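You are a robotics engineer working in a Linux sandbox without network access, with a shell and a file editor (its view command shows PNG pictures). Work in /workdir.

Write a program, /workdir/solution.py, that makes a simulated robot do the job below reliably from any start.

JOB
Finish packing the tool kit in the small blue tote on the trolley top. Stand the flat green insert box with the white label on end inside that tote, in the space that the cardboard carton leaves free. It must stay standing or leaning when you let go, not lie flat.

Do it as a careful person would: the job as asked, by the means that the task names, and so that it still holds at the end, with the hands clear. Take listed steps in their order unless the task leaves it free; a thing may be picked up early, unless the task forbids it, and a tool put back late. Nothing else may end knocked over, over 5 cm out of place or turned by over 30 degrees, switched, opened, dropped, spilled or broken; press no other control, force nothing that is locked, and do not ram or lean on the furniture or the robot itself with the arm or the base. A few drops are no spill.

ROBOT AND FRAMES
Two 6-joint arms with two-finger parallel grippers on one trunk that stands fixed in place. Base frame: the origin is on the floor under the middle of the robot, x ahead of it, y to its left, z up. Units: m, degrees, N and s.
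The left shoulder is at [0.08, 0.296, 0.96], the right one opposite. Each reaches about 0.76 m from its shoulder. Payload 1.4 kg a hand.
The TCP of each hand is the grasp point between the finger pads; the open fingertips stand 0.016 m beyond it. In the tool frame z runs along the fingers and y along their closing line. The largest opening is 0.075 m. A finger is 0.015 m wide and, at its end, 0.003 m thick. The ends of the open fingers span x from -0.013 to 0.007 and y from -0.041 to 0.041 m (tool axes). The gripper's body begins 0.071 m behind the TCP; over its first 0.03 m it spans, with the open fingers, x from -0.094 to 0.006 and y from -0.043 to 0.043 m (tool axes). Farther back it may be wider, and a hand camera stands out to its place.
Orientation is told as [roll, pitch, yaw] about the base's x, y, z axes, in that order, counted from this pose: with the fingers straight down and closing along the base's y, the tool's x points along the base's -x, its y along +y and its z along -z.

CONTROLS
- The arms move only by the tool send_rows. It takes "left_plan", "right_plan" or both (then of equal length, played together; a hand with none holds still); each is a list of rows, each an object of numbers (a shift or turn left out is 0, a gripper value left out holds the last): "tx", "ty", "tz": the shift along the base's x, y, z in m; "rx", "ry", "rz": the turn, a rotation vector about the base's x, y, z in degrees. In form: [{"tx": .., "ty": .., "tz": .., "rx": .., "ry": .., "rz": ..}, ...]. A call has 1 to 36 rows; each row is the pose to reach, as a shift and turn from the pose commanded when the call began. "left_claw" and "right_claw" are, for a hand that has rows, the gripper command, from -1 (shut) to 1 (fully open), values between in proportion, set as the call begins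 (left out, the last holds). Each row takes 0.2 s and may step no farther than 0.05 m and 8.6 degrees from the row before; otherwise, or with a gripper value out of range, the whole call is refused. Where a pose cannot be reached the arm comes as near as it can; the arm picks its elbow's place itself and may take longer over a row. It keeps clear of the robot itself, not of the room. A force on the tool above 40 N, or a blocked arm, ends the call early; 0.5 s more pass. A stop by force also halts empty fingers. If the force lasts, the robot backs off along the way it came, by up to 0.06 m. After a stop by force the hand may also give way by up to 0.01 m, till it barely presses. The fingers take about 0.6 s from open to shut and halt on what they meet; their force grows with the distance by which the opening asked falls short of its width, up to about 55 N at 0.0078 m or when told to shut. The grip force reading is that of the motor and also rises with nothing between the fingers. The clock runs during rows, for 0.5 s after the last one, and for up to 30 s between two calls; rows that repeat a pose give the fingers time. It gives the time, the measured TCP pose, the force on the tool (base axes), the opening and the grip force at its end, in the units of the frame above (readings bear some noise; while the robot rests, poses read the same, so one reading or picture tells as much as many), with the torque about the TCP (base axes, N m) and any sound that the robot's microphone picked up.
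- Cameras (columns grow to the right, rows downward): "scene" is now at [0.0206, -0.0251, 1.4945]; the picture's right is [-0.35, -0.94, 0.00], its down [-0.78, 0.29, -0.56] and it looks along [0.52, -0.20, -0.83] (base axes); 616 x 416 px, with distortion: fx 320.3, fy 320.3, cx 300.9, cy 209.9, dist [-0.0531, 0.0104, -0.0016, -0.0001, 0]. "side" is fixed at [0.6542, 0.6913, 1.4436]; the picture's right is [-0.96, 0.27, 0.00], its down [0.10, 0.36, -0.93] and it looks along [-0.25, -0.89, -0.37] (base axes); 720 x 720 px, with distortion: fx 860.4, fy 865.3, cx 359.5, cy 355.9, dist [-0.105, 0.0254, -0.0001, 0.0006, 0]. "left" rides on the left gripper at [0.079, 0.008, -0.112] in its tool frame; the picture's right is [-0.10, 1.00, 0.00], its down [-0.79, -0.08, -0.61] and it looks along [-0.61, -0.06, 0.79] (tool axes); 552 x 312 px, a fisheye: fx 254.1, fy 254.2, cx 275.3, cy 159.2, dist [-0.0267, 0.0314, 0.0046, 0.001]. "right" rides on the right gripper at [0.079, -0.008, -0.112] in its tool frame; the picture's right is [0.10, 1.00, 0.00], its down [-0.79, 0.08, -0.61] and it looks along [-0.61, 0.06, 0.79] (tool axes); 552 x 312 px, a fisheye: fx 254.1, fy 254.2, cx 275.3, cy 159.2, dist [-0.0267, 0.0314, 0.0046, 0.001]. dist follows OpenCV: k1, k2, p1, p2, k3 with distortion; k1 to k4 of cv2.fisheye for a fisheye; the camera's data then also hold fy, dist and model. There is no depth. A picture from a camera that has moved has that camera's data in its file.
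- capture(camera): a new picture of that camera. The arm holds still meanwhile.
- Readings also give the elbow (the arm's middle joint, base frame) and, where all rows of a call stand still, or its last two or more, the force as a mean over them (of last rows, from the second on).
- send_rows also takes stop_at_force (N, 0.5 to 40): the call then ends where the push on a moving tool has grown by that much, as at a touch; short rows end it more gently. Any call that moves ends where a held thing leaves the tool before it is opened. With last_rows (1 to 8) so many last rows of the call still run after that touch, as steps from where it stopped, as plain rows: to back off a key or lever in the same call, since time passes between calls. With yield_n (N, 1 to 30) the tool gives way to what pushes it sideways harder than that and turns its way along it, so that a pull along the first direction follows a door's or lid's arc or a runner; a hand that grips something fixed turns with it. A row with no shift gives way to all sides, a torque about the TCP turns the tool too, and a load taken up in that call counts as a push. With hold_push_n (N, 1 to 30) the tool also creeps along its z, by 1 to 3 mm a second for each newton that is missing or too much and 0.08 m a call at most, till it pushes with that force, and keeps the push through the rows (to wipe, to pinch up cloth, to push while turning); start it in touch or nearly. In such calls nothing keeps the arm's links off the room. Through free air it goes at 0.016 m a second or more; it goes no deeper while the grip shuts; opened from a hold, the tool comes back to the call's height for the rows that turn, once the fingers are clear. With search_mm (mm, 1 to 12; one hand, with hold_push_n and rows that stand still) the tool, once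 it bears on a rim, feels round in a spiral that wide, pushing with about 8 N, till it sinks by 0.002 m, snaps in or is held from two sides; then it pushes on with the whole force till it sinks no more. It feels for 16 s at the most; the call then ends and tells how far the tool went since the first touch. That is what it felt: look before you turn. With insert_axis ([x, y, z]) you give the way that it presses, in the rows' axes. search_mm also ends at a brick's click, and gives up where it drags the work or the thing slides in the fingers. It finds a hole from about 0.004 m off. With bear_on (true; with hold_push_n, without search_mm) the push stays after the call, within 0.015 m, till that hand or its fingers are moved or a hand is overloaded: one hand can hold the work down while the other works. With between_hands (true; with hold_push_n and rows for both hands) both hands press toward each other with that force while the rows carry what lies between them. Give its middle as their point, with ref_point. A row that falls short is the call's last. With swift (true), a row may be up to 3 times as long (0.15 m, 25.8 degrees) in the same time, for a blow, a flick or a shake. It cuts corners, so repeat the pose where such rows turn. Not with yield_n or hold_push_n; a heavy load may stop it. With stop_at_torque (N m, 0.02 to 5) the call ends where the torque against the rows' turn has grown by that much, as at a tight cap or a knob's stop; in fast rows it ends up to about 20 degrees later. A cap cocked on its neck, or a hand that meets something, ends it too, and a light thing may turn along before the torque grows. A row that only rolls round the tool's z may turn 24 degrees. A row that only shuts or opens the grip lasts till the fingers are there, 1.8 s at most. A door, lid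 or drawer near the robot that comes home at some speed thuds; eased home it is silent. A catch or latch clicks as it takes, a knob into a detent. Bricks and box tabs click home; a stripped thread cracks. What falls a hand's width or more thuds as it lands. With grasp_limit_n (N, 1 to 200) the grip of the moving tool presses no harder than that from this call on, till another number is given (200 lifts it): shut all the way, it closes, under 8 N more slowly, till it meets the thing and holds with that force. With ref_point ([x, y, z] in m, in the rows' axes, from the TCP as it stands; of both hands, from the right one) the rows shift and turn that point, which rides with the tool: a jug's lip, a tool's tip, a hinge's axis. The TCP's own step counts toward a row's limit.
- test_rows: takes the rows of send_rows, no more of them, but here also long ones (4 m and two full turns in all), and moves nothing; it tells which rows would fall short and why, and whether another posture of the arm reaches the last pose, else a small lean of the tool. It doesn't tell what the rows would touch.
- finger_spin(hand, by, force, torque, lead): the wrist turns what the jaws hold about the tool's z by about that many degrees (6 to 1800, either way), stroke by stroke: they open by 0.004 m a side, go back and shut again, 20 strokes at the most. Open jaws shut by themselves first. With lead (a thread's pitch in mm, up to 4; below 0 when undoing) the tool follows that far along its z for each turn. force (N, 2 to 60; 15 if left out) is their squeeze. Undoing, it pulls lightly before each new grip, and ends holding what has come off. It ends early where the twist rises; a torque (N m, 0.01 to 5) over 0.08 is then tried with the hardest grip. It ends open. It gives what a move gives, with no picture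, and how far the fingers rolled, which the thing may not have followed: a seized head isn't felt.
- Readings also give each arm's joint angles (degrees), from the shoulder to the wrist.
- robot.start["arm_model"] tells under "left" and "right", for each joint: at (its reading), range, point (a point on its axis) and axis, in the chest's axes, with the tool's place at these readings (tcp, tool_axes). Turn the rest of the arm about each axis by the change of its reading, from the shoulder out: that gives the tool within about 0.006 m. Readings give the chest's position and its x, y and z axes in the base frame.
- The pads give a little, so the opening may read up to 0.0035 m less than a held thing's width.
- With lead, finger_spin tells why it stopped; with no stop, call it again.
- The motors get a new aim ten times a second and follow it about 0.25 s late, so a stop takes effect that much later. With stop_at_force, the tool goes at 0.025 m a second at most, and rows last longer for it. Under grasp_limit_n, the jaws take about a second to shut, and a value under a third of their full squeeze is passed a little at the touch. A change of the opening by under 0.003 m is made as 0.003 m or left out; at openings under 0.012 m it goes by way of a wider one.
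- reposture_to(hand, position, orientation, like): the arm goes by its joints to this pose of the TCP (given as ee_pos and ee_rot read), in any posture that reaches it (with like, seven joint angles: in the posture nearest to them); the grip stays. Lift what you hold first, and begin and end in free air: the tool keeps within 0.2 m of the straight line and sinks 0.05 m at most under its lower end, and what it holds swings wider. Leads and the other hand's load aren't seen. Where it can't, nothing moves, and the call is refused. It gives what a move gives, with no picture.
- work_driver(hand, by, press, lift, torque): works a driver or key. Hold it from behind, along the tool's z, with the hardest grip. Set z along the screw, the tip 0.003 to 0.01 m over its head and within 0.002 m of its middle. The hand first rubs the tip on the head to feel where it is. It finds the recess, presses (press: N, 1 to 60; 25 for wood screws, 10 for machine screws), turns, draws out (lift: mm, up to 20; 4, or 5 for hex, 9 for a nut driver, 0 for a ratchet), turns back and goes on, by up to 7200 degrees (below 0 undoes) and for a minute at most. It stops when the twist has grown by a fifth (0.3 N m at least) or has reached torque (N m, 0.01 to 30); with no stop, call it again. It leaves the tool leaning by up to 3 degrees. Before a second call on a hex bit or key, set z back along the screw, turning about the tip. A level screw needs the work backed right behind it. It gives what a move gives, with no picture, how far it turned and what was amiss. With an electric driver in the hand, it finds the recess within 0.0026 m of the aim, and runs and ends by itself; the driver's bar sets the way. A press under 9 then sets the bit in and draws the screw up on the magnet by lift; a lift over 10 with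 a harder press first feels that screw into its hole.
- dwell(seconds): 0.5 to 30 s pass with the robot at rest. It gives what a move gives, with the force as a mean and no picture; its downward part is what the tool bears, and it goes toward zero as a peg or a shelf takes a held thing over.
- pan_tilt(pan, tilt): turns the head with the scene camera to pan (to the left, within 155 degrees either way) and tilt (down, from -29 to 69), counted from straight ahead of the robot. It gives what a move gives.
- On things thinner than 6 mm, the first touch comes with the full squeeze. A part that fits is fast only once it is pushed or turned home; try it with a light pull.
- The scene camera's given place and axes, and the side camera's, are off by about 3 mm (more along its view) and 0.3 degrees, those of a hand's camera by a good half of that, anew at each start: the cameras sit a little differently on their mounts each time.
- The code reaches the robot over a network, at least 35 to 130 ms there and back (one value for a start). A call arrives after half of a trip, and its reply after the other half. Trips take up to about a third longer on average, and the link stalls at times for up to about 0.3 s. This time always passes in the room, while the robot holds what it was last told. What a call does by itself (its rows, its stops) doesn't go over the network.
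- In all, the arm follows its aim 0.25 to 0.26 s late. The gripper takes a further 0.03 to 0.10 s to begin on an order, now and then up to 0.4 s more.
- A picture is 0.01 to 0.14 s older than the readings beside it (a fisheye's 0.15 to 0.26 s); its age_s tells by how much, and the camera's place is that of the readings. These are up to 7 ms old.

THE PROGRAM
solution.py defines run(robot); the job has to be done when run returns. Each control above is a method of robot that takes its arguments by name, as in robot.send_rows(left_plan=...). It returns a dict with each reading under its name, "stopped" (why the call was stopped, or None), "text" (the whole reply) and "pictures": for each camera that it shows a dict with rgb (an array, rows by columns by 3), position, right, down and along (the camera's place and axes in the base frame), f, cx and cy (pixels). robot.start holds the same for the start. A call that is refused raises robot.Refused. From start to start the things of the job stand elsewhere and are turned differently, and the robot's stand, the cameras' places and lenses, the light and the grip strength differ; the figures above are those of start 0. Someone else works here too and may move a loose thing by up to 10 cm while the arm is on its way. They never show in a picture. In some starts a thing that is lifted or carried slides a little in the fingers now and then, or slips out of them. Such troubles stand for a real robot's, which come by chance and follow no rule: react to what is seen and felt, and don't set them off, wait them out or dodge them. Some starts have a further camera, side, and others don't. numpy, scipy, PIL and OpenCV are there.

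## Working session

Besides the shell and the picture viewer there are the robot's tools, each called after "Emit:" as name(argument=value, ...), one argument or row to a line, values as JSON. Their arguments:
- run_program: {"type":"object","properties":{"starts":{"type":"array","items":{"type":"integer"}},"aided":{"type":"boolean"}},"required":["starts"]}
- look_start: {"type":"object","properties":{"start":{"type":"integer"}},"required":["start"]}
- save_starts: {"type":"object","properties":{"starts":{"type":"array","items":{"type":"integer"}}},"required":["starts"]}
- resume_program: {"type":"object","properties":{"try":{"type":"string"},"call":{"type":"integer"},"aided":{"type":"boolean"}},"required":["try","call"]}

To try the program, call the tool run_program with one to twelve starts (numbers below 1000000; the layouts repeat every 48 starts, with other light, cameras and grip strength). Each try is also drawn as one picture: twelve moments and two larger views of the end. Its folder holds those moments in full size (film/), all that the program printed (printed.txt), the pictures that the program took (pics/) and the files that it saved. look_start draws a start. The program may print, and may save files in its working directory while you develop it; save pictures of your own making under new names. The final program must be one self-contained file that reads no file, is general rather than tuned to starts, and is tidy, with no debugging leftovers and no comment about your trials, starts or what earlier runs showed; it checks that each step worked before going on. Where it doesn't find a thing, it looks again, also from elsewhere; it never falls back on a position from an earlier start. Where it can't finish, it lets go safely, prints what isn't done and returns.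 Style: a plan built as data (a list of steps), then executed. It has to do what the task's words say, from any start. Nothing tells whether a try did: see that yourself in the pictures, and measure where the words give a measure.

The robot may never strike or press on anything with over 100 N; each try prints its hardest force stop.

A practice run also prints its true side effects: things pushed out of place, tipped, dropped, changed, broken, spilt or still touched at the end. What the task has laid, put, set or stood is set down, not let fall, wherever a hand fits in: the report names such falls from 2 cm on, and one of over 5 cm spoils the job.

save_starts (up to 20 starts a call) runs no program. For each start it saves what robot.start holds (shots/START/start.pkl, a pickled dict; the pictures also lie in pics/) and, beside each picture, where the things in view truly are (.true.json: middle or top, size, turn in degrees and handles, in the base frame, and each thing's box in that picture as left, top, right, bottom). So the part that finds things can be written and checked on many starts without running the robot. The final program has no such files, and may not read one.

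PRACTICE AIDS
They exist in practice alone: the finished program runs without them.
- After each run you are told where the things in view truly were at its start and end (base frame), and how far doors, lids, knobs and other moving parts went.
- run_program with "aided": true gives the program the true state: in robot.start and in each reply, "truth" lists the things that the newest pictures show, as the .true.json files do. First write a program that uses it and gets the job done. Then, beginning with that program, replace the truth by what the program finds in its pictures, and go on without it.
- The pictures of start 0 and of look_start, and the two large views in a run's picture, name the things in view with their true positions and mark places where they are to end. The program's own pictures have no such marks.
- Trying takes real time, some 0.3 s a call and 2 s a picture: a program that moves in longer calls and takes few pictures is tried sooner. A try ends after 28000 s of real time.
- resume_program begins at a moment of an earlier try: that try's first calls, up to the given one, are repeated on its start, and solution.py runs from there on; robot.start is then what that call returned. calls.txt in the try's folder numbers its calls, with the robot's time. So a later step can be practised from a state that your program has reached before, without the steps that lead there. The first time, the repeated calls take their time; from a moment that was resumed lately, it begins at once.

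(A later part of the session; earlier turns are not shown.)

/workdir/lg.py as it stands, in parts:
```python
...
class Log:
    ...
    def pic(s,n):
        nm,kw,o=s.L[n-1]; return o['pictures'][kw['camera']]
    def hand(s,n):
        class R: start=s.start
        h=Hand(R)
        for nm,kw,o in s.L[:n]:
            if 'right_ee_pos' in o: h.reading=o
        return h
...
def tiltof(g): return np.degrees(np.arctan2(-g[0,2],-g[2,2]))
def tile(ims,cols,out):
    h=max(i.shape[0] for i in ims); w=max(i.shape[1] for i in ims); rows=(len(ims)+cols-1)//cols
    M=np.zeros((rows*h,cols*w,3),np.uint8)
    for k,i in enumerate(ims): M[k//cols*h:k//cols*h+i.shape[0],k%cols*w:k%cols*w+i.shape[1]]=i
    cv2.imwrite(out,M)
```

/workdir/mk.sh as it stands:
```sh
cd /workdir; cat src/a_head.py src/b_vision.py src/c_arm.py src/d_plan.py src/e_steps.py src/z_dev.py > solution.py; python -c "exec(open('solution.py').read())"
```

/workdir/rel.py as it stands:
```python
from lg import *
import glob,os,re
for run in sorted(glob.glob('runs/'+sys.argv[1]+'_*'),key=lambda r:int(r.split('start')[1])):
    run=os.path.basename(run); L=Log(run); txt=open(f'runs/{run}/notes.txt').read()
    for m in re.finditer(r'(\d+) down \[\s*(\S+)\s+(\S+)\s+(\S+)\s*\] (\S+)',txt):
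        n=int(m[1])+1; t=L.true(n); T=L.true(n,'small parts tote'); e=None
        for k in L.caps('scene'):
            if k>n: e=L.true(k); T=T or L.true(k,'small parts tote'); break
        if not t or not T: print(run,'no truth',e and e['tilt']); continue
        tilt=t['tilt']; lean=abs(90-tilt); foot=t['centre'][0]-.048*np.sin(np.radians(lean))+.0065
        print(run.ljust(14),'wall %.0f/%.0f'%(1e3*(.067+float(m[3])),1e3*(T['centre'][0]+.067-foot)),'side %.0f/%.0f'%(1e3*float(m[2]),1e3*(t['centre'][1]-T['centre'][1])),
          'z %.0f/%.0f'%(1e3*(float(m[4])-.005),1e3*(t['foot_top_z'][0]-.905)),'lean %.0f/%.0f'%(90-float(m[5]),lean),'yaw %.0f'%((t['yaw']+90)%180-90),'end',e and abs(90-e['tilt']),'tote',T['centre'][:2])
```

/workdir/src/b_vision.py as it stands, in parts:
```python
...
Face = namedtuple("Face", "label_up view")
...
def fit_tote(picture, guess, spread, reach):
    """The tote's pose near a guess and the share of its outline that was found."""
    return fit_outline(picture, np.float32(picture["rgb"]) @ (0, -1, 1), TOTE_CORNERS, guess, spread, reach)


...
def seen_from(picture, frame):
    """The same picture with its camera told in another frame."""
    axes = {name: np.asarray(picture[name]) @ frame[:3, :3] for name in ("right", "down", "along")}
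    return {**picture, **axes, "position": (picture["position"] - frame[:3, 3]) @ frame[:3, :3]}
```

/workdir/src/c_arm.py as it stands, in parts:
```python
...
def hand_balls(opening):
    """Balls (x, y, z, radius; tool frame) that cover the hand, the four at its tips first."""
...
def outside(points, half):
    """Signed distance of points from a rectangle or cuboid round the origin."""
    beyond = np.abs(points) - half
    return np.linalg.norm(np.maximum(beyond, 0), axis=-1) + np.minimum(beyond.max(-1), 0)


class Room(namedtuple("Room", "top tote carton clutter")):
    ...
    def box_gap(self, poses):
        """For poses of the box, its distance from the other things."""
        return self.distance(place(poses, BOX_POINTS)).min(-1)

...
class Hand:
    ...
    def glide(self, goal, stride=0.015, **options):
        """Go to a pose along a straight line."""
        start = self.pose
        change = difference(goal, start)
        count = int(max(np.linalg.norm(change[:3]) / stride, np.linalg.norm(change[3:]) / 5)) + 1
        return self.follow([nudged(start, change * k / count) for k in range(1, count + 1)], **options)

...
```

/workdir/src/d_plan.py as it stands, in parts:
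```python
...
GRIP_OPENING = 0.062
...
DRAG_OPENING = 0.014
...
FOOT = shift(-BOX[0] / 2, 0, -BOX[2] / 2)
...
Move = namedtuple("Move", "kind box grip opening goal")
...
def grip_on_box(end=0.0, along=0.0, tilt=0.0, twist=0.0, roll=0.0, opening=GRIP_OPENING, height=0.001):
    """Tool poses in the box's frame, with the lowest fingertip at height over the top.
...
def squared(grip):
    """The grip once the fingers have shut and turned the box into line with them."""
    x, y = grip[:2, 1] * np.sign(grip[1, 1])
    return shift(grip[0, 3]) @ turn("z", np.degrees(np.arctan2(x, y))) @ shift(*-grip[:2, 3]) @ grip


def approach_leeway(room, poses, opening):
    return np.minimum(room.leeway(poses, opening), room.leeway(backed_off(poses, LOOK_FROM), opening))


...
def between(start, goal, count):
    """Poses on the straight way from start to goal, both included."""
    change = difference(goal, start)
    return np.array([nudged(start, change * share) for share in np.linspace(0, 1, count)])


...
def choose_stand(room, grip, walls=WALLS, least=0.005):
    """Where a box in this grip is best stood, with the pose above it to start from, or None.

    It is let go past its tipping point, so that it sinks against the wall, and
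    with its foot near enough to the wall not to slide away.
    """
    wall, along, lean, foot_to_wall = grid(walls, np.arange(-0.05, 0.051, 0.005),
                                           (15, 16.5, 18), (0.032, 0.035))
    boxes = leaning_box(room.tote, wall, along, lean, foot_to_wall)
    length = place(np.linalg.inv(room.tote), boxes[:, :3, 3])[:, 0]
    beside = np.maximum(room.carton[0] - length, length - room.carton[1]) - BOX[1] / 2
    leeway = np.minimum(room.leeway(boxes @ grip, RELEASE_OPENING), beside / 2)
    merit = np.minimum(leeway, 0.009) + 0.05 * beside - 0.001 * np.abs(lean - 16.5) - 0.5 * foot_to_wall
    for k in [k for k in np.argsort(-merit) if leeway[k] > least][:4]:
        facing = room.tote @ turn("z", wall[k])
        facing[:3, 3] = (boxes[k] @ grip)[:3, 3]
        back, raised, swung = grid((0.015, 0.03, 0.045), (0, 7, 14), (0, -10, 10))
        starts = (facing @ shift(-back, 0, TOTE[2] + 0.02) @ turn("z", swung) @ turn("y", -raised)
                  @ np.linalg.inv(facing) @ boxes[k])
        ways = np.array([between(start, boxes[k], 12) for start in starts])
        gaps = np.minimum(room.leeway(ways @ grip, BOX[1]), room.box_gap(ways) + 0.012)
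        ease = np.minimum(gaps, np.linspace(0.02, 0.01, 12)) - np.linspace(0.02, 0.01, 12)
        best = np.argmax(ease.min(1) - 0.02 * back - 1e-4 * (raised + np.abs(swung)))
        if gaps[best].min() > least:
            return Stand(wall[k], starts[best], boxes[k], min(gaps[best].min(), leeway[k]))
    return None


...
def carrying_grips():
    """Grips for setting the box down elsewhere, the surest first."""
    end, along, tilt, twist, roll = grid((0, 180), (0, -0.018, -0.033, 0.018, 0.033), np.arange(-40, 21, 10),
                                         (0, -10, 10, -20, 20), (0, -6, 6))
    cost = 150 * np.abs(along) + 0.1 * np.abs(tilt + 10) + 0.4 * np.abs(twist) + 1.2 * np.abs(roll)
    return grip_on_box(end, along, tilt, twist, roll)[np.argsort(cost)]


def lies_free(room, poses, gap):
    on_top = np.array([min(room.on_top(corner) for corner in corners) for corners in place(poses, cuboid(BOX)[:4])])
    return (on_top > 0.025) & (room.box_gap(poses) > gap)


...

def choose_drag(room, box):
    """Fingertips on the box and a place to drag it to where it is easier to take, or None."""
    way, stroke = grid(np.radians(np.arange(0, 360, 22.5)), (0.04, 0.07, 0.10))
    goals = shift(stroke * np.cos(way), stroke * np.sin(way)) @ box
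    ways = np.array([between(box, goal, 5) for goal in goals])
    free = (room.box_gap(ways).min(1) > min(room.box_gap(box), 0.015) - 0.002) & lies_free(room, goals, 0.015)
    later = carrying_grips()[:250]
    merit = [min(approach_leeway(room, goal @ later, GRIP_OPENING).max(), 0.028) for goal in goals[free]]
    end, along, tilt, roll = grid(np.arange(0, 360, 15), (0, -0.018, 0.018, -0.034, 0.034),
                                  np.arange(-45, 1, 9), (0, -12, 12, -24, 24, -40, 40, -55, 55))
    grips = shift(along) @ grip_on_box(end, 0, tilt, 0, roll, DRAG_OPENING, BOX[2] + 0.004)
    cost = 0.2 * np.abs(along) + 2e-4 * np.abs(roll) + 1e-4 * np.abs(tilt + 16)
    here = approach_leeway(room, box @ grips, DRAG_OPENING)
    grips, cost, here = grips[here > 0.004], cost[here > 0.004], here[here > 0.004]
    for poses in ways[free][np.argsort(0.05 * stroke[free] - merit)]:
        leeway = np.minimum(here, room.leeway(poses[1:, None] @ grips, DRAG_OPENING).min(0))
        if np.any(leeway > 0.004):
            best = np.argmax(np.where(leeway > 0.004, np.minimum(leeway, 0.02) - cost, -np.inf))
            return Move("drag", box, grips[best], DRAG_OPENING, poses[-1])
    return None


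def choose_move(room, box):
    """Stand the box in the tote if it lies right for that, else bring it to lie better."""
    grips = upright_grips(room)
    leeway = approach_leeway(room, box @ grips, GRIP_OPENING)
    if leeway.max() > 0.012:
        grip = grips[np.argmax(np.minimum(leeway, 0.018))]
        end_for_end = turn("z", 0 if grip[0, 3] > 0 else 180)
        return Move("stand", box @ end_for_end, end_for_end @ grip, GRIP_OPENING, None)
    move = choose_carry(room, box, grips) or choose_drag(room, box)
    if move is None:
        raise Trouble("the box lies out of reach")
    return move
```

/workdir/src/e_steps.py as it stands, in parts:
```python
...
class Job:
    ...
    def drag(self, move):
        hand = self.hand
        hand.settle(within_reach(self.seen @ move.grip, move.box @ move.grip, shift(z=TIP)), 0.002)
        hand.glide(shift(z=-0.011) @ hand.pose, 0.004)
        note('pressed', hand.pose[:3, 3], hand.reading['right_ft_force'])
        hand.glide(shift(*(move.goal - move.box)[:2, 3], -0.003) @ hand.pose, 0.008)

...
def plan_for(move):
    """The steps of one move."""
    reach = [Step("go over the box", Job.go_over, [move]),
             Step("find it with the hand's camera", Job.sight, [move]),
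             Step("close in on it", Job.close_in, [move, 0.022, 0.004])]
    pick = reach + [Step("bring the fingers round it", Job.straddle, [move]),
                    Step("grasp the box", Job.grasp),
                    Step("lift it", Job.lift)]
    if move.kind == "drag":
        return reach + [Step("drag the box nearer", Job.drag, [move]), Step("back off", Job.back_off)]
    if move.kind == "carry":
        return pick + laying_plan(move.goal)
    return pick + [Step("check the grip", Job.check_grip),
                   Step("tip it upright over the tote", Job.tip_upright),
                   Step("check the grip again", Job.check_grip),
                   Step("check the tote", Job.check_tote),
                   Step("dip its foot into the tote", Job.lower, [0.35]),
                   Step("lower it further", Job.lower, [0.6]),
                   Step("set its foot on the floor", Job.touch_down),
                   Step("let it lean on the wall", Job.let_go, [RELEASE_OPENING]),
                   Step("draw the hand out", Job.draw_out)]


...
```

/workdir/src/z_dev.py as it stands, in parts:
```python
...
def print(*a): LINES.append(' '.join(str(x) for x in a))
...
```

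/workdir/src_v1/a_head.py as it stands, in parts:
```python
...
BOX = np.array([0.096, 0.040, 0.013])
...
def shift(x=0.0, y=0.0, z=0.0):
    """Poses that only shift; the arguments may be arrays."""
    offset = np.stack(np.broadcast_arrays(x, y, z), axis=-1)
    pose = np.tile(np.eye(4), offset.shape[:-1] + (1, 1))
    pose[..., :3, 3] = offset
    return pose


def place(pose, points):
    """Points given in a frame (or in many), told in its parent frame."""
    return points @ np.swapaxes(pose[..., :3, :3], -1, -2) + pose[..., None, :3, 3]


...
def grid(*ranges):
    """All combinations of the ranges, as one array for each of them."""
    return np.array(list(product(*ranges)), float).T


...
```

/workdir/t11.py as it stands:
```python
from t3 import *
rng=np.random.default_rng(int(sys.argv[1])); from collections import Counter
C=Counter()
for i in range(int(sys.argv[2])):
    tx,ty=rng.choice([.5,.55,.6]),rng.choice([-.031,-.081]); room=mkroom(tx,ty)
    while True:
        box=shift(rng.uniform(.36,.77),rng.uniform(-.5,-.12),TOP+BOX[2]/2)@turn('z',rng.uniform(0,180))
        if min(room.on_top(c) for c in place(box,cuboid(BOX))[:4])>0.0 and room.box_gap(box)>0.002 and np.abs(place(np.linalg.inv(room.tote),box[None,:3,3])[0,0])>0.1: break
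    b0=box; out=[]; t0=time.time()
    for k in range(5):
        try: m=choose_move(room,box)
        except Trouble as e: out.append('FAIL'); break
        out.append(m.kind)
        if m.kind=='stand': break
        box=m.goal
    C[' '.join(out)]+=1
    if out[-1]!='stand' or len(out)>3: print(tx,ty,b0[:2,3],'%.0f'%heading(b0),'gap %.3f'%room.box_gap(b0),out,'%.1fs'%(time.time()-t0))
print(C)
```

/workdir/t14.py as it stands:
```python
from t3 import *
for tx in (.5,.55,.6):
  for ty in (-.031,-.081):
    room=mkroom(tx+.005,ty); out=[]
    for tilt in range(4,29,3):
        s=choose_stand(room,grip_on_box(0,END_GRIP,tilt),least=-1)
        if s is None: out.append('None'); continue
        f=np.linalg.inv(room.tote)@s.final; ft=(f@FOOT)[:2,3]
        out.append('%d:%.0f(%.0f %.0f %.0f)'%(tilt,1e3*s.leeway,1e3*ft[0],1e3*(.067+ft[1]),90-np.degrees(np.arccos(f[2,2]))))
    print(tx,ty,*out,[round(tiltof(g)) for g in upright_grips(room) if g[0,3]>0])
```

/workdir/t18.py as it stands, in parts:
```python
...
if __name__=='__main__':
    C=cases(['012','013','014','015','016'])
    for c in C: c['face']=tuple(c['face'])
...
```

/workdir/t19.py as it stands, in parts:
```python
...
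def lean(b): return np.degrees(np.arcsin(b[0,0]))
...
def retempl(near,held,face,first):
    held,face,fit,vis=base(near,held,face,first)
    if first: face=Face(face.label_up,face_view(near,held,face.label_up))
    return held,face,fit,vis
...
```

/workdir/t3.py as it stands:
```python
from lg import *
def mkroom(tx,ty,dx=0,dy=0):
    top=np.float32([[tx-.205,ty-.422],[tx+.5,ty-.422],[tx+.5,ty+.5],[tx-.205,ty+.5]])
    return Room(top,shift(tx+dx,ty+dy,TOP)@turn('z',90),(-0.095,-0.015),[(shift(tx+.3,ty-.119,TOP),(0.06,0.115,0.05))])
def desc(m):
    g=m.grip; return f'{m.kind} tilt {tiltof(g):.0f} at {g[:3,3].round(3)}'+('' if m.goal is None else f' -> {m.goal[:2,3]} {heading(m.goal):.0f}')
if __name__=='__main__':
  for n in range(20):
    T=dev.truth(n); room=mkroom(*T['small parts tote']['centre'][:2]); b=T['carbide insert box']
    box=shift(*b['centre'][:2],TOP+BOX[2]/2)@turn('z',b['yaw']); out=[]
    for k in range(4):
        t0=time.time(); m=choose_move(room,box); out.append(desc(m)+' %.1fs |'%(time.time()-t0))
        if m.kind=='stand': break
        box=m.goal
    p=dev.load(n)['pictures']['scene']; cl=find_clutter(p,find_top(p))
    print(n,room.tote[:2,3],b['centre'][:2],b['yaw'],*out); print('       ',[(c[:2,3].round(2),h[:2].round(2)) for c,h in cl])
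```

```bash
cd /workdir && python - <<'EOF'
s=open('src/d_plan.py').read()
old=s[s.index('def choose_drag(room, box):'):s.index('def choose_move')]
new='''def dragging_grips(way, hooked):
    """Fingertip poses, with their costs, that move the box along a way told in its own frame.

    Hooked fingers reach down behind the box. The others bear on its lid, which
    asks for less reach but counts on friction.
    """
    spots = (0.012, 0.018, 0.024) if hooked else (0, -0.018, 0.018, -0.034, 0.034)
    end, spot, tilt, roll = grid(np.arange(0, 360, 15), spots, np.arange(-45, 1, 9), (0, -12, 12, -24, 24, -40, 40, -55, 55))
    cost = 0.2 * np.abs(spot) + 2e-4 * np.abs(roll) + 1e-4 * np.abs(tilt + 16)
    if not hooked:
        return shift(spot) @ grip_on_box(end, 0, tilt, 0, roll, DRAG_OPENING, BOX[2] + 0.004), cost
    side = np.argmax(np.abs(way) / BOX[:2])
    behind = np.outer(-way, BOX[side] / 2 / abs(way[side]) + spot)
    grips = shift(*behind) @ grip_on_box(end, 0, tilt, 0, roll, DRAG_OPENING, 0.003)
    clear = outside(place(grips, hand_balls(DRAG_OPENING)[:, :3]), BOX / 2).min(-1) > 0.003
    clear &= abs(way[side]) > 0.8
    return grips[clear], (cost + 0.006 * np.abs(grips[:, side, 1]))[clear]


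def choose_drag(room, box):
    """Fingertips on the box and a place to drag it to where it is easier to take, or None."""
    way, stroke = grid(np.radians(np.arange(0, 360, 22.5)), (0.04, 0.07, 0.10))
    goals = shift(stroke * np.cos(way), stroke * np.sin(way)) @ box
    free = room.box_gap(np.array([between(box, goal, 5) for goal in goals])).min(1) > min(room.box_gap(box), 0.015) - 0.002
    free &= lies_free(room, goals, 0.015)
    later = carrying_grips()[:250]
    now, *merit = (min(approach_leeway(room, pose @ later, GRIP_OPENING).max(), 0.028) for pose in [box, *goals[free]])
    ranked = [goals[free][k] for k in np.argsort(0.05 * stroke[free] - merit) if merit[k] > now + 0.004]
    for hooked, goal in product((True, False), ranked):
        way = (goal - box)[:3, 3] @ box[:3, :2]
        grips, cost = dragging_grips(way / np.linalg.norm(way), hooked)
        leeway = approach_leeway(room, box @ grips, DRAG_OPENING)
        grips, cost, leeway = (part[leeway > 0.004] for part in (grips, cost, leeway))
        leeway = np.minimum(leeway, room.leeway(between(box, goal, 5)[1:, None] @ grips, DRAG_OPENING).min(0))
        if np.any(leeway > 0.004):
            best = np.argmax(np.where(leeway > 0.004, np.minimum(leeway, 0.02) - cost, -np.inf))
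            return Move("hook" if hooked else "drag", box, grips[best], DRAG_OPENING, goal)
    return None


'''
s=s.replace(old,new)
open('src/d_plan.py','w').write(s)
s=open('src/e_steps.py').read()
s=s.replace('''        hand.glide(shift(z=-0.011) @ hand.pose, 0.004)
''','''        if move.kind == "drag":
            hand.glide(shift(z=-0.011) @ hand.pose, 0.004)
''')
s=s.replace('if move.kind == "drag":\n        return reach','if move.kind in ("hook", "drag"):\n        return reach')
open('src/e_steps.py','w').write(s)
EOF
sed -i "s/if out\[-1\]!='stand' or len(out)>3:/if out[-1]!='stand' or len(out)>3 or 'drag' in out:/" t11.py
sh mk.sh; (python t11.py 1 60 > o1.txt & python t11.py 2 60 > o2.txt; wait); cat o1.txt o2.txt
```

```text
0.55 -0.081 [ 0.7497 -0.4452] 171 gap 0.055 ['drag', 'carry', 'stand'] 2.0s
0.55 -0.031 [ 0.7106 -0.1727] 158 gap 0.027 ['drag', 'carry', 'stand'] 1.7s
0.6 -0.031 [ 0.7368 -0.1858] 159 gap 0.029 ['drag', 'carry', 'stand'] 1.2s
0.6 -0.081 [ 0.7584 -0.2056] 142 gap 0.031 ['FAIL'] 1.0s
0.5 -0.031 [ 0.7458 -0.4235] 178 gap 0.033 ['drag', 'carry', 'stand'] 2.0s
0.55 -0.031 [ 0.7584 -0.3915] 135 gap 0.038 ['drag', 'carry', 'stand'] 1.6s
0.6 -0.031 [ 0.7696 -0.4004] 153 gap 0.038 ['drag', 'carry', 'stand'] 1.0s
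0.6 -0.031 [ 0.7482 -0.3672] 136 gap 0.063 ['drag', 'carry', 'stand'] 1.1s
0.55 -0.081 [ 0.7342 -0.3042] 55 gap 0.012 ['hook', 'hook', 'carry', 'stand'] 2.4s
0.6 -0.031 [ 0.6993 -0.1912] 166 gap 0.025 ['drag', 'carry', 'stand'] 1.2s
Counter({'carry stand': 38, 'drag carry stand': 8, 'hook carry stand': 6, 'stand': 6, 'FAIL': 1, 'hook hook carry stand': 1})
0.55 -0.081 [ 0.7443 -0.2148] 103 gap 0.015 ['drag', 'hook', 'carry', 'stand'] 2.7s
0.6 -0.031 [ 0.7401 -0.2019] 2 gap 0.051 ['drag', 'carry', 'stand'] 1.3s
0.6 -0.031 [ 0.7626 -0.3306] 57 gap 0.050 ['drag', 'carry', 'stand'] 1.4s
0.6 -0.081 [ 0.7595 -0.27  ] 174 gap 0.031 ['hook', 'drag', 'carry', 'stand'] 2.5s
0.6 -0.031 [ 0.7219 -0.2874] 128 gap 0.087 ['hook', 'hook', 'carry', 'stand'] 1.3s
0.5 -0.081 [ 0.747 -0.407] 115 gap 0.040 ['drag', 'carry', 'stand'] 2.0s
0.55 -0.081 [ 0.7588 -0.3983] 47 gap 0.037 ['drag', 'carry', 'stand'] 1.8s
0.6 -0.031 [ 0.759  -0.3688] 121 gap 0.058 ['drag', 'carry', 'stand'] 1.1s
0.6 -0.081 [ 0.7521 -0.4353] 28 gap 0.053 ['drag', 'carry', 'stand'] 1.5s
0.6 -0.081 [ 0.6948 -0.3696] 66 gap 0.106 ['hook', 'hook', 'carry', 'stand'] 2.0s
Counter({'carry stand': 43, 'drag carry stand': 6, 'stand': 4, 'hook carry stand': 3, 'hook hook carry stand': 2, 'drag hook carry stand': 1, 'hook drag carry stand': 1})
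```

```bash
cd /workdir && sed -i "s/C=cases(\['012','013','014','015','016'\])/C=[c for c in cases(['013','014','016','017']) if c['run']!='013_start10']/" t18.py && python t18.py && cat > t20.py <<'EOF'
from t19 import *
def tl(t): return (90-t['tilt'])*abs(np.cos(np.radians(t['yaw'])))
def tfoot(t,T): return T['centre'][0]+.067-(t['centre'][0]-.048*np.sin(np.radians(tl(t)))+.0065)
R=[]
for c in C:
    face=Face(*c['face']); held=np.linalg.inv(squared(c['grip'])); tote=c['tote']; k=0; row=[]
    h,t,T=c['down']
    if t is None: continue
    # grip on the table: believed pitch of the box under the camera against the readings
    for n,kind in c['ev']:
        if kind not in('held','tote'): continue
        p,hh,tt=c['pics'][n]
        if kind=='held':
            near=seen_from(p,hh); held,face,fit,vis=retempl(near,held,face,k<2); k+=1
        else:
            X,f=fit_tote(p,tote,RE,45)
            if f>.6: tote=X
            b=c['tote']@np.linalg.inv(tote)@hh@held; foot=(np.linalg.inv(c['tote'])@b@FOOT)[:3,3]
            row+=[lean(b)-tl(tt),1e3*(.067-abs(foot[1])-tfoot(tt,T))] if tt else [np.nan]*2
    b=c['tote']@np.linalg.inv(tote)@h@held; foot=(np.linalg.inv(c['tote'])@b@FOOT)[:3,3]
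    row=row[-4:]+[lean(b)-tl(t),1e3*(.067-abs(foot[1])-tfoot(t,T)),1e3*(foot[2]-.005)]
    R.append(row); print(c['run'].ljust(13),np.round(row,1),'tilt %.0f'%tiltof(np.linalg.inv(held)))
R=np.array(R); print(np.nanmean(R,0),np.nanstd(R,0)); print(np.nanmean(R[:,4:6]-R[:,2:4],0),np.nanstd(R[:,4:6]-R[:,2:4],0))
EOF
python t20.py
```

```text
41
013_start0    [ 1.8  1.5  2.   2.3  1.5  4.1 -2.6] tilt 19
013_start1    [ 1.4  2.5  0.  -1.  -0.  -0.4  0.1] tilt 19
013_start4    [1.2 2.2 1.2 0.8 1.7 1.7 0.6] tilt 19
013_start5    [ 4.1  3.8  3.4  2.4  2.6  3.6 -0.1] tilt 25
013_start7    [ 0.4 -0.6  1.6  0.   1.2 -0.9  1.1] tilt 22
013_start11   [ 1.5  0.7  1.4 -0.1  1.3 -0.9  0.5] tilt 19
014_start2    [ 1.9  2.4  2.3 -0.6  2.1 -1.1  1.3] tilt 12
014_start3    [ 1.   2.5  0.7 -0.1  0.6  0.  -0.4] tilt 17
014_start6    [ 2.3  1.   1.5  0.5  1.3  0.2 -1.1] tilt 18
014_start8    [ 3.3  3.2  2.6  0.5  1.7 -1.5  2.4] tilt 17
014_start9    [ 2.1  1.2  1.   1.3  0.6  3.  -0.4] tilt 18
014_start12   [1.5 2.3 1.7 1.1 1.2 1.4 0.2] tilt 19
014_start13   [ 2.   2.2  2.1  1.4  2.   2.3 -0.3] tilt 15
014_start14   [ 2.8  2.   0.8 -0.3  1.3  2.  -0.8] tilt 20
014_start15   [ 0.9  0.2  0.7  0.7  0.2  1.1 -1.8] tilt 17
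014_start16   [1.7 2.4 1.1 1.3 1.6 1.  0.2] tilt 19
014_start17   [2.8 1.9 1.7 0.4 1.5 1.2 0.6] tilt 17
014_start19   [ 0.7  0.7  1.7  2.   0.8  1.5 -0.4] tilt 17
016_start48   [ 0.8  0.2  1.9  0.6  1.5  1.2 -0.6] tilt 18
016_start49   [ 0.1  0.7 -0.  -0.   0.6  1.8 -0.2] tilt 18
016_start50   [3.  2.2 3.1 3.8 3.4 4.  2.6] tilt 13
016_start51   [ 0.5 -1.6  0.1  0.2  0.1 -0.5  0. ] tilt 18
016_start52   [ 0.1  0.6  0.3 -0.8  0.6  1.8 -1.7] tilt 15
016_start53   [ 2.4  2.2  2.2  1.4  1.3  1.7 -1.5] tilt 20
016_start54   [4.2 2.3 3.4 0.5 3.9 1.6 0.3] tilt 23
016_start55   [ 1.3  1.9 -0.4  0.2 -0.3  0.7  0.7] tilt 17
016_start56   [1.4 2.  2.1 1.9 2.5 0.9 1.3] tilt 18
016_start57   [ 2.5  2.2  2.1  1.6  2.1  2.6 -2.2] tilt 17
016_start58   [2.4 3.2 2.5 2.1 2.8 1.7 1. ] tilt 18
016_start59   [ 3.9 -2.2 -0.2 -1.5 -0.9 -3.3  1.4] tilt 24
017_start50   [ 4.2  3.5  3.9  0.6  4.1 -1.   2. ] tilt 13
017_start60   [ 1.3  2.3  2.   2.2  0.3  0.8 -0.2] tilt 20
017_start61   [ 1.6  1.7  1.6  1.6  1.4  1.  -1.6] tilt 26
017_start62   [ 2.7  1.5  1.5  0.5  1.5  1.7 -0.7] tilt 18
017_start63   [3.  3.9 2.7 4.3 2.2 6.  1.7] tilt 12
017_start64   [ 3.1  4.   3.4  1.6  3.4  2.4 -0.7] tilt 21
017_start66   [4.4 5.  4.7 3.1 4.1 3.2 0.2] tilt 19
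017_start67   [ 1.9  1.2  1.  -0.6 -1.9 -3.2  1.5] tilt 24
017_start98   [3.2 3.5 5.2 7.4 5.3 6.5 1.7] tilt 8
017_start102  [5.6 4.8 4.8 4.6 4.4 4.2 0.3] tilt 16
017_start107  [ 2.1  4.3  1.8  1.3  1.3 -0.8  2.6] tilt 19
[2.1741 1.9866 1.8845 1.2047 1.6355 1.2981 0.1733] [1.26   1.5241 1.3252 1.6673 1.4434 2.0559 1.2564]
[-0.2489  0.0935] [0.6297 1.221 ]
```

```bash
cd /workdir && sed -i 's/(15, 16.5, 18), (0.032, 0.035))/(15.5, 17, 18.5), (0.031, 0.034))/; s/np.abs(lean - 16.5)/np.abs(lean - 17)/' src/d_plan.py && sh mk.sh && python t14.py
```

```text
0.5 -0.031 4:-2(50 31 17) 7:3(40 34 16) 10:-0(66 77 18) 13:8(45 34 17) 16:9(40 34 17) 19:9(45 34 17) 22:9(45 34 17) 25:9(45 34 17) 28:7(66 87 17) [19, 22, 16, 13, 25]
0.5 -0.081 4:-2(50 31 17) 7:3(40 34 16) 10:-0(66 72 18) 13:8(45 34 17) 16:9(40 34 17) 19:9(45 34 17) 22:9(45 34 17) 25:9(45 34 17) 28:8(63 82 17) [19, 22, 16, 13, 25]
0.55 -0.031 4:-2(66 42 17) 7:3(40 34 16) 10:-0(66 77 18) 13:8(45 34 17) 16:9(40 34 17) 19:9(45 34 17) 22:9(35 31 16) 25:7(20 31 16) 28:2(10 31 16) [19, 22, 16, 13]
0.55 -0.081 4:-1(66 37 17) 7:-1(66 47 17) 10:-0(66 72 18) 13:8(45 34 17) 16:9(40 34 17) 19:9(45 34 17) 22:9(45 34 17) 25:9(45 34 17) 28:9(40 31 16) [19, 22, 16, 13, 25]
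0.6 -0.031 4:-2(66 92 17) 7:3(40 34 16) 10:5(45 34 17) 13:9(35 34 16) 16:7(20 34 16) 19:2(10 34 16) 22:-4(-0 31 16) 25:-8(-10 34 16) 28:-13(-20 34 16) [13]
0.6 -0.081 4:-1(66 87 17) 7:-1(66 97 17) 10:-3(66 117 18) 13:8(45 34 17) 16:9(40 34 17) 19:9(35 31 16) 22:7(20 34 16) 25:2(10 34 16) 28:-5(-5 31 16) [16, 13]
```

Emit:
run_program(
  starts=[65,113,155,9,104,146],
  aided=true,
)

```text
start 65: the program ran to its end; ended at 133 s after 90 calls; force stops 0; side effects: none; picture: runs/018_start65/film.png
truly, at the start (base frame, m): carbide insert box middle [0.668, -0.201, 0.906], turned 115.0 degrees; small parts tote middle [0.55, -0.031, 0.95], turned -90.0 degrees; circlips carton middle [0.55, -0.086, 0.925], turned -90.0 degrees; hand tap middle [0.429, -0.148, 0.526], turned 60.0 degrees; ring gauge middle [0.45, 0.335, 0.528], turned -90.0 degrees; flange nut middle [0.43, 0.135, 0.528], turned -90.0 degrees; steel bush middle [0.5, -0.255, 0.54], turned -90.0 degrees; hand tap middle [0.498, 0.203, 0.524], turned 40.0 degrees
truly, at the end (base frame, m): carbide insert box middle [0.592, 0.015, 0.952], turned 0.0 degrees; small parts tote middle [0.55, -0.031, 0.95], turned -90.0 degrees; ring gauge middle [0.45, 0.335, 0.528], turned -90.0 degrees; flange nut middle [0.43, 0.135, 0.528], turned -90.0 degrees; hand tap middle [0.498, 0.203, 0.524], turned 40.0 degrees; circlips carton middle [0.55, -0.086, 0.925], turned -90.0 degrees
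drag drag hook carry stand The job is done

start 113: the program ran to its end; ended at 94 s after 67 calls; force stops 0; side effects: none; picture: runs/018_start113/film.png
truly, at the start (base frame, m): carbide insert box middle [0.668, -0.201, 0.906], turned 115.0 degrees; small parts tote middle [0.55, -0.031, 0.95], turned -90.0 degrees; circlips carton middle [0.55, -0.086, 0.925], turned -90.0 degrees; hand tap middle [0.429, -0.148, 0.526], turned 60.0 degrees; ring gauge middle [0.45, 0.335, 0.528], turned -90.0 degrees; flange nut middle [0.43, 0.135, 0.528], turned -90.0 degrees; steel bush middle [0.5, -0.255, 0.54], turned -90.0 degrees; hand tap middle [0.498, 0.203, 0.524], turned 40.0 degrees
truly, at the end (base frame, m): carbide insert box middle [0.596, 0.019, 0.953], turned 3.0 degrees; small parts tote middle [0.55, -0.031, 0.95], turned -90.0 degrees; ring gauge middle [0.45, 0.335, 0.528], turned -90.0 degrees; flange nut middle [0.43, 0.135, 0.528], turned -90.0 degrees; hand tap middle [0.498, 0.203, 0.524], turned 40.0 degrees; circlips carton middle [0.55, -0.086, 0.925], turned -90.0 degrees
hook carry stand The job is done

start 155: the program ran to its end; ended at 120 s after 90 calls; force stops 0; side effects: none; picture: runs/018_start155/film.png
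truly, at the start (base frame, m): carbide insert box middle [0.528, -0.18, 0.906], turned -178.0 degrees; small parts tote middle [0.5, -0.031, 0.95], turned -90.0 degrees; circlips carton middle [0.5, -0.086, 0.925], turned -90.0 degrees; twist drill middle [0.806, -0.185, 0.94], turned -104.0 degrees; gauge case middle [0.8, -0.15, 0.917], turned -90.0 degrees
truly, at the end (base frame, m): carbide insert box middle [0.546, 0.014, 0.953], turned 0.0 degrees; small parts tote middle [0.5, -0.031, 0.95], turned -90.0 degrees; circlips carton middle [0.5, -0.086, 0.925], turned -90.0 degrees
carry !bring_the_finger hook carry stand The job is done

start 9: the program ran to its end; ended at 93 s after 75 calls; force stops 0; side effects: none; picture: runs/018_start9/film.png
truly, at the start (base frame, m): carbide insert box middle [0.6, -0.366, 0.906], turned 48.0 degrees; small parts tote middle [0.55, -0.031, 0.95], turned -90.0 degrees; circlips carton middle [0.55, -0.086, 0.925], turned -90.0 degrees; ring gauge middle [0.45, 0.335, 0.528], turned -90.0 degrees; hand tap middle [0.429, -0.148, 0.526], turned 60.0 degrees; steel bush middle [0.5, -0.255, 0.54], turned -90.0 degrees; flange nut middle [0.43, 0.135, 0.528], turned -90.0 degrees; hand tap middle [0.498, 0.203, 0.524], turned 40.0 degrees
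truly, at the end (base frame, m): carbide insert box middle [0.597, 0.016, 0.953], turned 180.0 degrees; small parts tote middle [0.55, -0.031, 0.95], turned -90.0 degrees; ring gauge middle [0.45, 0.335, 0.528], turned -90.0 degrees; flange nut middle [0.43, 0.135, 0.528], turned -90.0 degrees; hand tap middle [0.498, 0.203, 0.524], turned 40.0 degrees; circlips carton middle [0.55, -0.086, 0.925], turned -90.0 degrees
carry stand The job is done

start 104: the program ran to its end; ended at 93 s after 65 calls; force stops 0; side effects: none; picture: runs/018_start104/film.png
truly, at the start (base frame, m): carbide insert box middle [0.666, -0.35, 0.906], turned 37.0 degrees; small parts tote middle [0.55, -0.081, 0.95], turned -90.0 degrees; circlips carton middle [0.55, -0.136, 0.925], turned -90.0 degrees; hand tap middle [0.429, -0.198, 0.526], turned 60.0 degrees; ring gauge middle [0.45, 0.285, 0.528], turned -90.0 degrees; steel bush middle [0.5, -0.305, 0.54], turned -90.0 degrees; flange nut middle [0.43, 0.085, 0.528], turned -90.0 degrees; hand tap middle [0.498, 0.153, 0.524], turned 40.0 degrees
truly, at the end (base frame, m): carbide insert box middle [0.596, -0.04, 0.953], turned 180.0 degrees; small parts tote middle [0.55, -0.081, 0.95], turned -90.0 degrees; ring gauge middle [0.45, 0.285, 0.528], turned -90.0 degrees; flange nut middle [0.43, 0.085, 0.528], turned -90.0 degrees; hand tap middle [0.498, 0.153, 0.524], turned 40.0 degrees; circlips carton middle [0.55, -0.136, 0.925], turned -90.0 degrees
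carry !close_in_on_it:_ carry stand The job is done

start 146: the program ran to its end; ended at 78 s after 56 calls; force stops 0; side effects: none; picture: runs/018_start146/film.png
truly, at the start (base frame, m): carbide insert box middle [0.585, -0.386, 0.906], turned 178.0 degrees; small parts tote middle [0.6, -0.031, 0.95], turned -90.0 degrees; circlips carton middle [0.6, -0.086, 0.925], turned -90.0 degrees; ring gauge middle [0.5, 0.335, 0.528], turned -90.0 degrees; steel bush middle [0.55, -0.255, 0.54], turned -90.0 degrees; hand tap middle [0.479, -0.148, 0.526], turned 60.0 degrees; flange nut middle [0.48, 0.135, 0.528], turned -90.0 degrees; hand tap middle [0.548, 0.203, 0.524], turned 40.0 degrees
truly, at the end (base frame, m): carbide insert box middle [0.644, -0.017, 0.952], turned 0.0 degrees; small parts tote middle [0.6, -0.031, 0.95], turned -90.0 degrees; ring gauge middle [0.5, 0.335, 0.528], turned -90.0 degrees; flange nut middle [0.48, 0.135, 0.528], turned -90.0 degrees; hand tap middle [0.548, 0.203, 0.524], turned 40.0 degrees
carry stand The job is done
```

```bash
cd /workdir && for r in 65 113 155; do grep -E "MOVE|scene\]|Trouble|pressed|drag the|miss" runs/018_start$r/notes.txt | sed -E "s/ q \[.*//; s/ +/ /g" | cut -c1-150 | head -17; echo; done; python rel.py 018
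```

```text
 [4 scene] ('box', [0.668, -0.201, 0.906], 115.0, 0, [0.9, 0.913]) ('tote', [0.55, -0.031], -90.0)
 4 MOVE drag True [ 0.6831 -0.1986] 115.213 [0.0017 0.0121 0.029 ] [-0.1045 -0.7562 -0.646 ] [ 0.6124 -0.2694]
 8 miss 0.984 [0.0087 0.0047 0.0219] [-0.0064 0.0017 -0.0062 -4.2615 5.462 -5.3309]
 11 pressed [ 0.6768 -0.1959 0.9279] [5.5, 1.5, 2.4]
12 drag the box nearer: t 19.8 [0.6061, -0.2677, 0.9147] [24.7, -38.4, -28.2] F [10.2, 0.0, 1.4] w 0.0136 0.1
 [16 scene] ('box', [0.671, -0.201, 0.906], 115.0, 0, [0.9, 0.913]) ('tote', [0.55, -0.031], -90.0)
 16 MOVE drag True [ 0.6868 -0.1994] 115.67 [0.0017 0.0121 0.029 ] [-0.1045 -0.7562 -0.646 ] [ 0.6161 -0.2701]
 20 miss 0.983 [0.0084 0.0055 0.0206] [-0.0079 0.0034 -0.0057 -3.8767 6.096 -4.7214]
 25 pressed [ 0.6722 -0.1964 0.9286] [8.1, 1.8, 2.3]
26 drag the box nearer: t 41.7 [0.6045, -0.267, 0.9225] [25.4, -37.3, -26.9] F [9.3, 0.5, 2.6] w 0.0138 0.4
 [30 scene] ('box', [0.625, -0.25, 0.906], 117.0, 0, [0.9, 0.913]) ('tote', [0.55, -0.031], -90.0)
 30 MOVE hook True [ 0.639 -0.2485] 118.811 [-0.0173 -0.0245 0.0143] [-0.147 -0.7071 -0.6917] [ 0.539 -0.2485]
 35 miss 0.964 [-0. 0.0038 0.0209] [-0.013 0.002 -0.0042 0.0286 2.4071 -3.1416]
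 37 pressed [ 0.6569 -0.2509 0.9146] [0.8, 0.1, 3.1]
38 drag the box nearer: t 61.4 [0.5682, -0.2522, 0.9129] [-16.4, -43.7, 37.3] F [5.8, 0.1, 2.4] w 0.0136 0.0
 [42 scene] ('box', [0.523, -0.254, 0.906], 105.0, 0, [0.9, 0.913]) ('tote', [0.55, -0.031], -90.0)
 42 MOVE carry True [ 0.5362 -0.2539] 104.149 [0.0097 0.0035 0.0113] [-0.604 -0.2198 -0.766 ] [ 0.42 -0.27]

 [4 scene] ('box', [0.668, -0.201, 0.906], 115.0, 0, [0.9, 0.913]) ('tote', [0.55, -0.031], -90.0)
 4 MOVE hook True [ 0.6733 -0.2029] 116.049 [ 0.0151 -0.0257 0.0143] [-0.147 -0.7071 -0.6917] [ 0.6026 -0.2736]
 9 miss 0.958 [0.0007 0.0037 0.0226] [-0.0075 0.0045 -0.0012 -0.1669 1.7773 -2.4108]
 10 pressed [ 0.6827 -0.1742 0.9202] [7.2, 1.3, 1.2]
11 drag the box nearer: t 18.2 [0.6221, -0.2378, 0.9168] [-16.3, -43.4, 35.5] F [7.9, 1.6, 2.0] w 0.0141 0.1
 [15 scene] ('box', [0.604, -0.268, 0.906], 127.0, 0, [0.9, 0.913]) ('tote', [0.55, -0.031], -90.0)
 15 MOVE carry True [ 0.6091 -0.2713] 127.218 [0.0097 0.0035 0.0113] [-0.604 -0.2198 -0.766 ] [ 0.42 -0.27]
 20 miss 0.945 [ 0.004 -0.0016 0.0191] [-0.003 -0.0005 -0.002 0.804 0.8111 -0.6118]
 25 miss 0.867 [ 0.0014 0.0006 -0.0029] [-0.0008 -0.0009 -0. 0.4871 0.1287 -0.8392]
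 31 miss 0.881 [-0.0018 0.0001 0.0019] [-0.0011 -0.0001 -0.0003 0.5712 0.1322 -0.8339]
 [41 scene] ('box', [0.415, -0.269, 0.906], 113.0, 0, [0.9, 0.913]) ('tote', [0.55, -0.031], -90.0)
 41 MOVE stand True [ 0.4184 -0.2708] 113.339 [0.0362 0. 0.0126] [-0.3256 0. -0.9455] False
 45 miss 0.955 [-0.007 -0.0007 0.0194] [-0.004 -0.0019 0.0048 -1.386 -0.1291 -1.3379]
 47 miss 0.965 [-0.0011 -0.0006 0.0001] [-0.004 -0.0007 0.0052 -1.1469 -0.1039 -1.4324]
 60 foot miss [ 0.0048 0.004 0.0026 0.6118 -0.998 0.0343]
 [67 scene] ('box', [0.596, 0.019, 0.953], 3.0, 75, [0.905, 1.001]) ('tote', [0.55, -0.031], -90.0)

 [3 scene] ('box', [0.528, -0.18, 0.906], -178.0, 0, [0.9, 0.913]) ('tote', [0.5, -0.031], -90.0)
 3 MOVE carry True [ 0.5323 -0.1785] 1.807 [-0.0422 -0.0047 0.0146] [ 0.5766 0.2951 -0.7618] [ 0.37 -0.195]
 7 miss 0.646 [-0.015 -0.0007 0.0212] [ 0.0047 0.0005 -0.0145 0.197 2.5679 0.4908]
 13 miss 0.573 [-0.0069 -0.0042 0.0057] [ 0.0146 0.0039 -0.0166 0.111 1.9091 -1.7743]
Trouble: could not bring the fingers round it: the box is not where it was
 19 MOVE hook True [ 0.5323 -0.1786] 1.928 [0.0142 0.0251 0.0143] [ 0.147 0.7071 -0.6917] [ 0.517 -0.2155]
 23 miss 0.973 [ 0.001 -0.0057 0.024 ] [-0.004 0.0008 -0.0045 -0.2272 2.2145 0.1534]
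 24 pressed [ 0.5427 -0.152 0.9166] [3.3, -1.2, 3.3]
25 drag the box nearer: t 33.2 [0.5333, -0.1788, 0.9149] [-15.8, -45.4, 103.9] F [7.0, 0.7, 1.7] w 0.014 0.0
 [29 scene] ('box', [0.519, -0.208, 0.906], -176.0, 0, [0.9, 0.913]) ('tote', [0.5, -0.031], -90.0)
 29 MOVE carry True [ 0.5231 -0.2066] 3.234 [-0.0103 0. 0.0113] [ 0.6428 0. -0.766 ] [ 0.42 -0.245]
 33 miss 0.913 [-0.0075 0.0024 0.0171] [-0.0018 -0.0043 -0.0103 -0.4064 3.4281 1.0515]
 36 miss 0.755 [-0.0056 -0.0001 0.0021] [ 0.0044 -0.0033 -0.0119 -0.5106 2.7666 0.6074]
 42 miss 0.778 [0.0023 0.0001 0.0021] [ 0.0048 -0.0039 -0.0118 -0.6541 2.7025 0.3682]
 48 miss 0.78 [ 0.0024 -0.0002 0.002 ] [ 0.0045 -0.0029 -0.0122 -0.7376 2.7977 0.488 ]
 [61 scene] ('box', [0.418, -0.255, 0.906], -105.0, 0, [0.9, 0.913]) ('tote', [0.5, -0.031], -90.0)
 61 MOVE stand True [ 0.4212 -0.2544] -103.708 [ 0.0362 -0. 0.0126] [-0.3256 0. -0.9455] False

018_start9     wall 29/28 side 46/47 z -2/0 lean 17/16 yaw -3 end 16 tote [0.55, -0.031]
018_start65    wall 34/36 side 46/46 z 0/0 lean 16/15 yaw 0 end 22 tote [0.55, -0.031]
018_start104   wall 29/28 side 41/39 z -1/0 lean 15/13 yaw -3 end 16 tote [0.55, -0.081]
018_start113   wall 29/27 side 49/49 z 3/0 lean 16/13 yaw -4 end 15 tote [0.55, -0.031]
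018_start146   wall 31/33 side 13/14 z 7/0 lean 15/15 yaw 0 end 20 tote [0.6, -0.031]
018_start155   wall 30/29 side 46/44 z 2/1 lean 15/14 yaw -1 end 17 tote [0.5, -0.031]
```

```bash
cd /workdir && sed -i 's/- 0.5 \* foot_to_wall/- 0.8 * foot_to_wall/' src/d_plan.py && grep -E "sight|foot miss|stand 270|held" runs/018_start155/notes.txt runs/018_start146/notes.txt | cut -c10-150; python - <<'EOF'
from lg import *
L=Log('018_start155')
tile([L.pic(n)['rgb'][...,::-1] for n in (5,7,13,31,36,48)],3,'/tmp/a.png')
EOF
```

```text
start155/notes.txt:   5 sight 0.953 [-0.0033  0.     -0.0144 -0.2279  2.9937  1.1549]
start155/notes.txt:   21 sight 1.0 [-0.0049  0.0011 -0.0044 -0.4101  1.8452  0.2274]
start155/notes.txt:   31 sight 1.0 [-0.0018 -0.0024 -0.0132 -0.2272  3.1289  1.2107]
start155/notes.txt:   63 sight 1.0 [-0.005   0.004  -0.0045  1.6836  1.3689 -1.4173]
start155/notes.txt:   74 held 0.973 [ 0.0008  0.0011 -0.0005  0.1522  0.1154  1.3252] [ 0.0375 -0.0004  0.0133] 0.987
start155/notes.txt:   74 stand 270.0 0.009 [ 0.045 -0.033] 73.0
start155/notes.txt:   76 held 0.98 [ 0.0023 -0.0005  0.0045  0.464  -1.5201 -0.8085] [ 0.0416 -0.0006  0.0157] 0.961
start155/notes.txt:   77 stand 270.0 0.008 [ 0.05  -0.036] 73.0
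start155/notes.txt:   79 held 0.988 [-0.0008  0.0001 -0.0007 -0.023  -0.8754  0.1754] [ 0.0408 -0.0005  0.0148] 0.963
start155/notes.txt:   79 stand 270.0 0.009 [ 0.045 -0.036] 74.5
start155/notes.txt:   81 held 0.985 [-0.     -0.0001  0.0001  0.172   0.2693  0.0571] [ 0.0407 -0.0005  0.015 ] 0.963
start155/notes.txt:   81 stand 270.0 0.009 [ 0.045 -0.036] 74.5
start155/notes.txt:   83 foot miss [ 0.0009  0.0011  0.0015  0.3157 -0.0167 -0.0309]
start146/notes.txt:   6 sight 1.0 [-0.001   0.0037 -0.0073  1.5209  2.5492 -1.6873]
start146/notes.txt:   23 sight 1.0 [-0.0058  0.0017 -0.0057 -0.5077  0.9209 -2.2549]
start146/notes.txt:   36 held 0.96 [ 0.0021 -0.0022 -0.0019  0.1228  2.0566 -2.5701] [0.035  0.0007 0.0127] 0.949
start146/notes.txt:   36 stand 270.0 0.007 [ 0.035 -0.033] 73.0
start146/notes.txt:   38 held 0.973 [ 0.0046  0.0013  0.0023  0.0079 -1.1829  2.055 ] [0.0402 0.0005 0.0132] 0.898
start146/notes.txt:   39 stand 270.0 0.008 [ 0.02  -0.033] 73.0
start146/notes.txt:   41 held 0.989 [0.0002 0.     0.0001 0.4849 0.0358 0.1654] [0.0405 0.0004 0.0133] 0.899
start146/notes.txt:   41 stand 270.0 0.008 [ 0.02  -0.036] 74.5
start146/notes.txt:   43 held 0.976 [ 0.0002 -0.0004  0.      0.1211 -1.057   0.0164] [0.0409 0.0007 0.0125] 0.838
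start146/notes.txt:   43 stand 270.0 0.006 [ 0.015 -0.036] 74.5
start146/notes.txt:   46 foot miss [ 0.0119  0.0055  0.0085  1.4927 -2.834  -0.4447]
start146/notes.txt:   49 foot miss [ 0.0001 -0.0023  0.0066 -0.4179 -0.1927 -0.0567]
```

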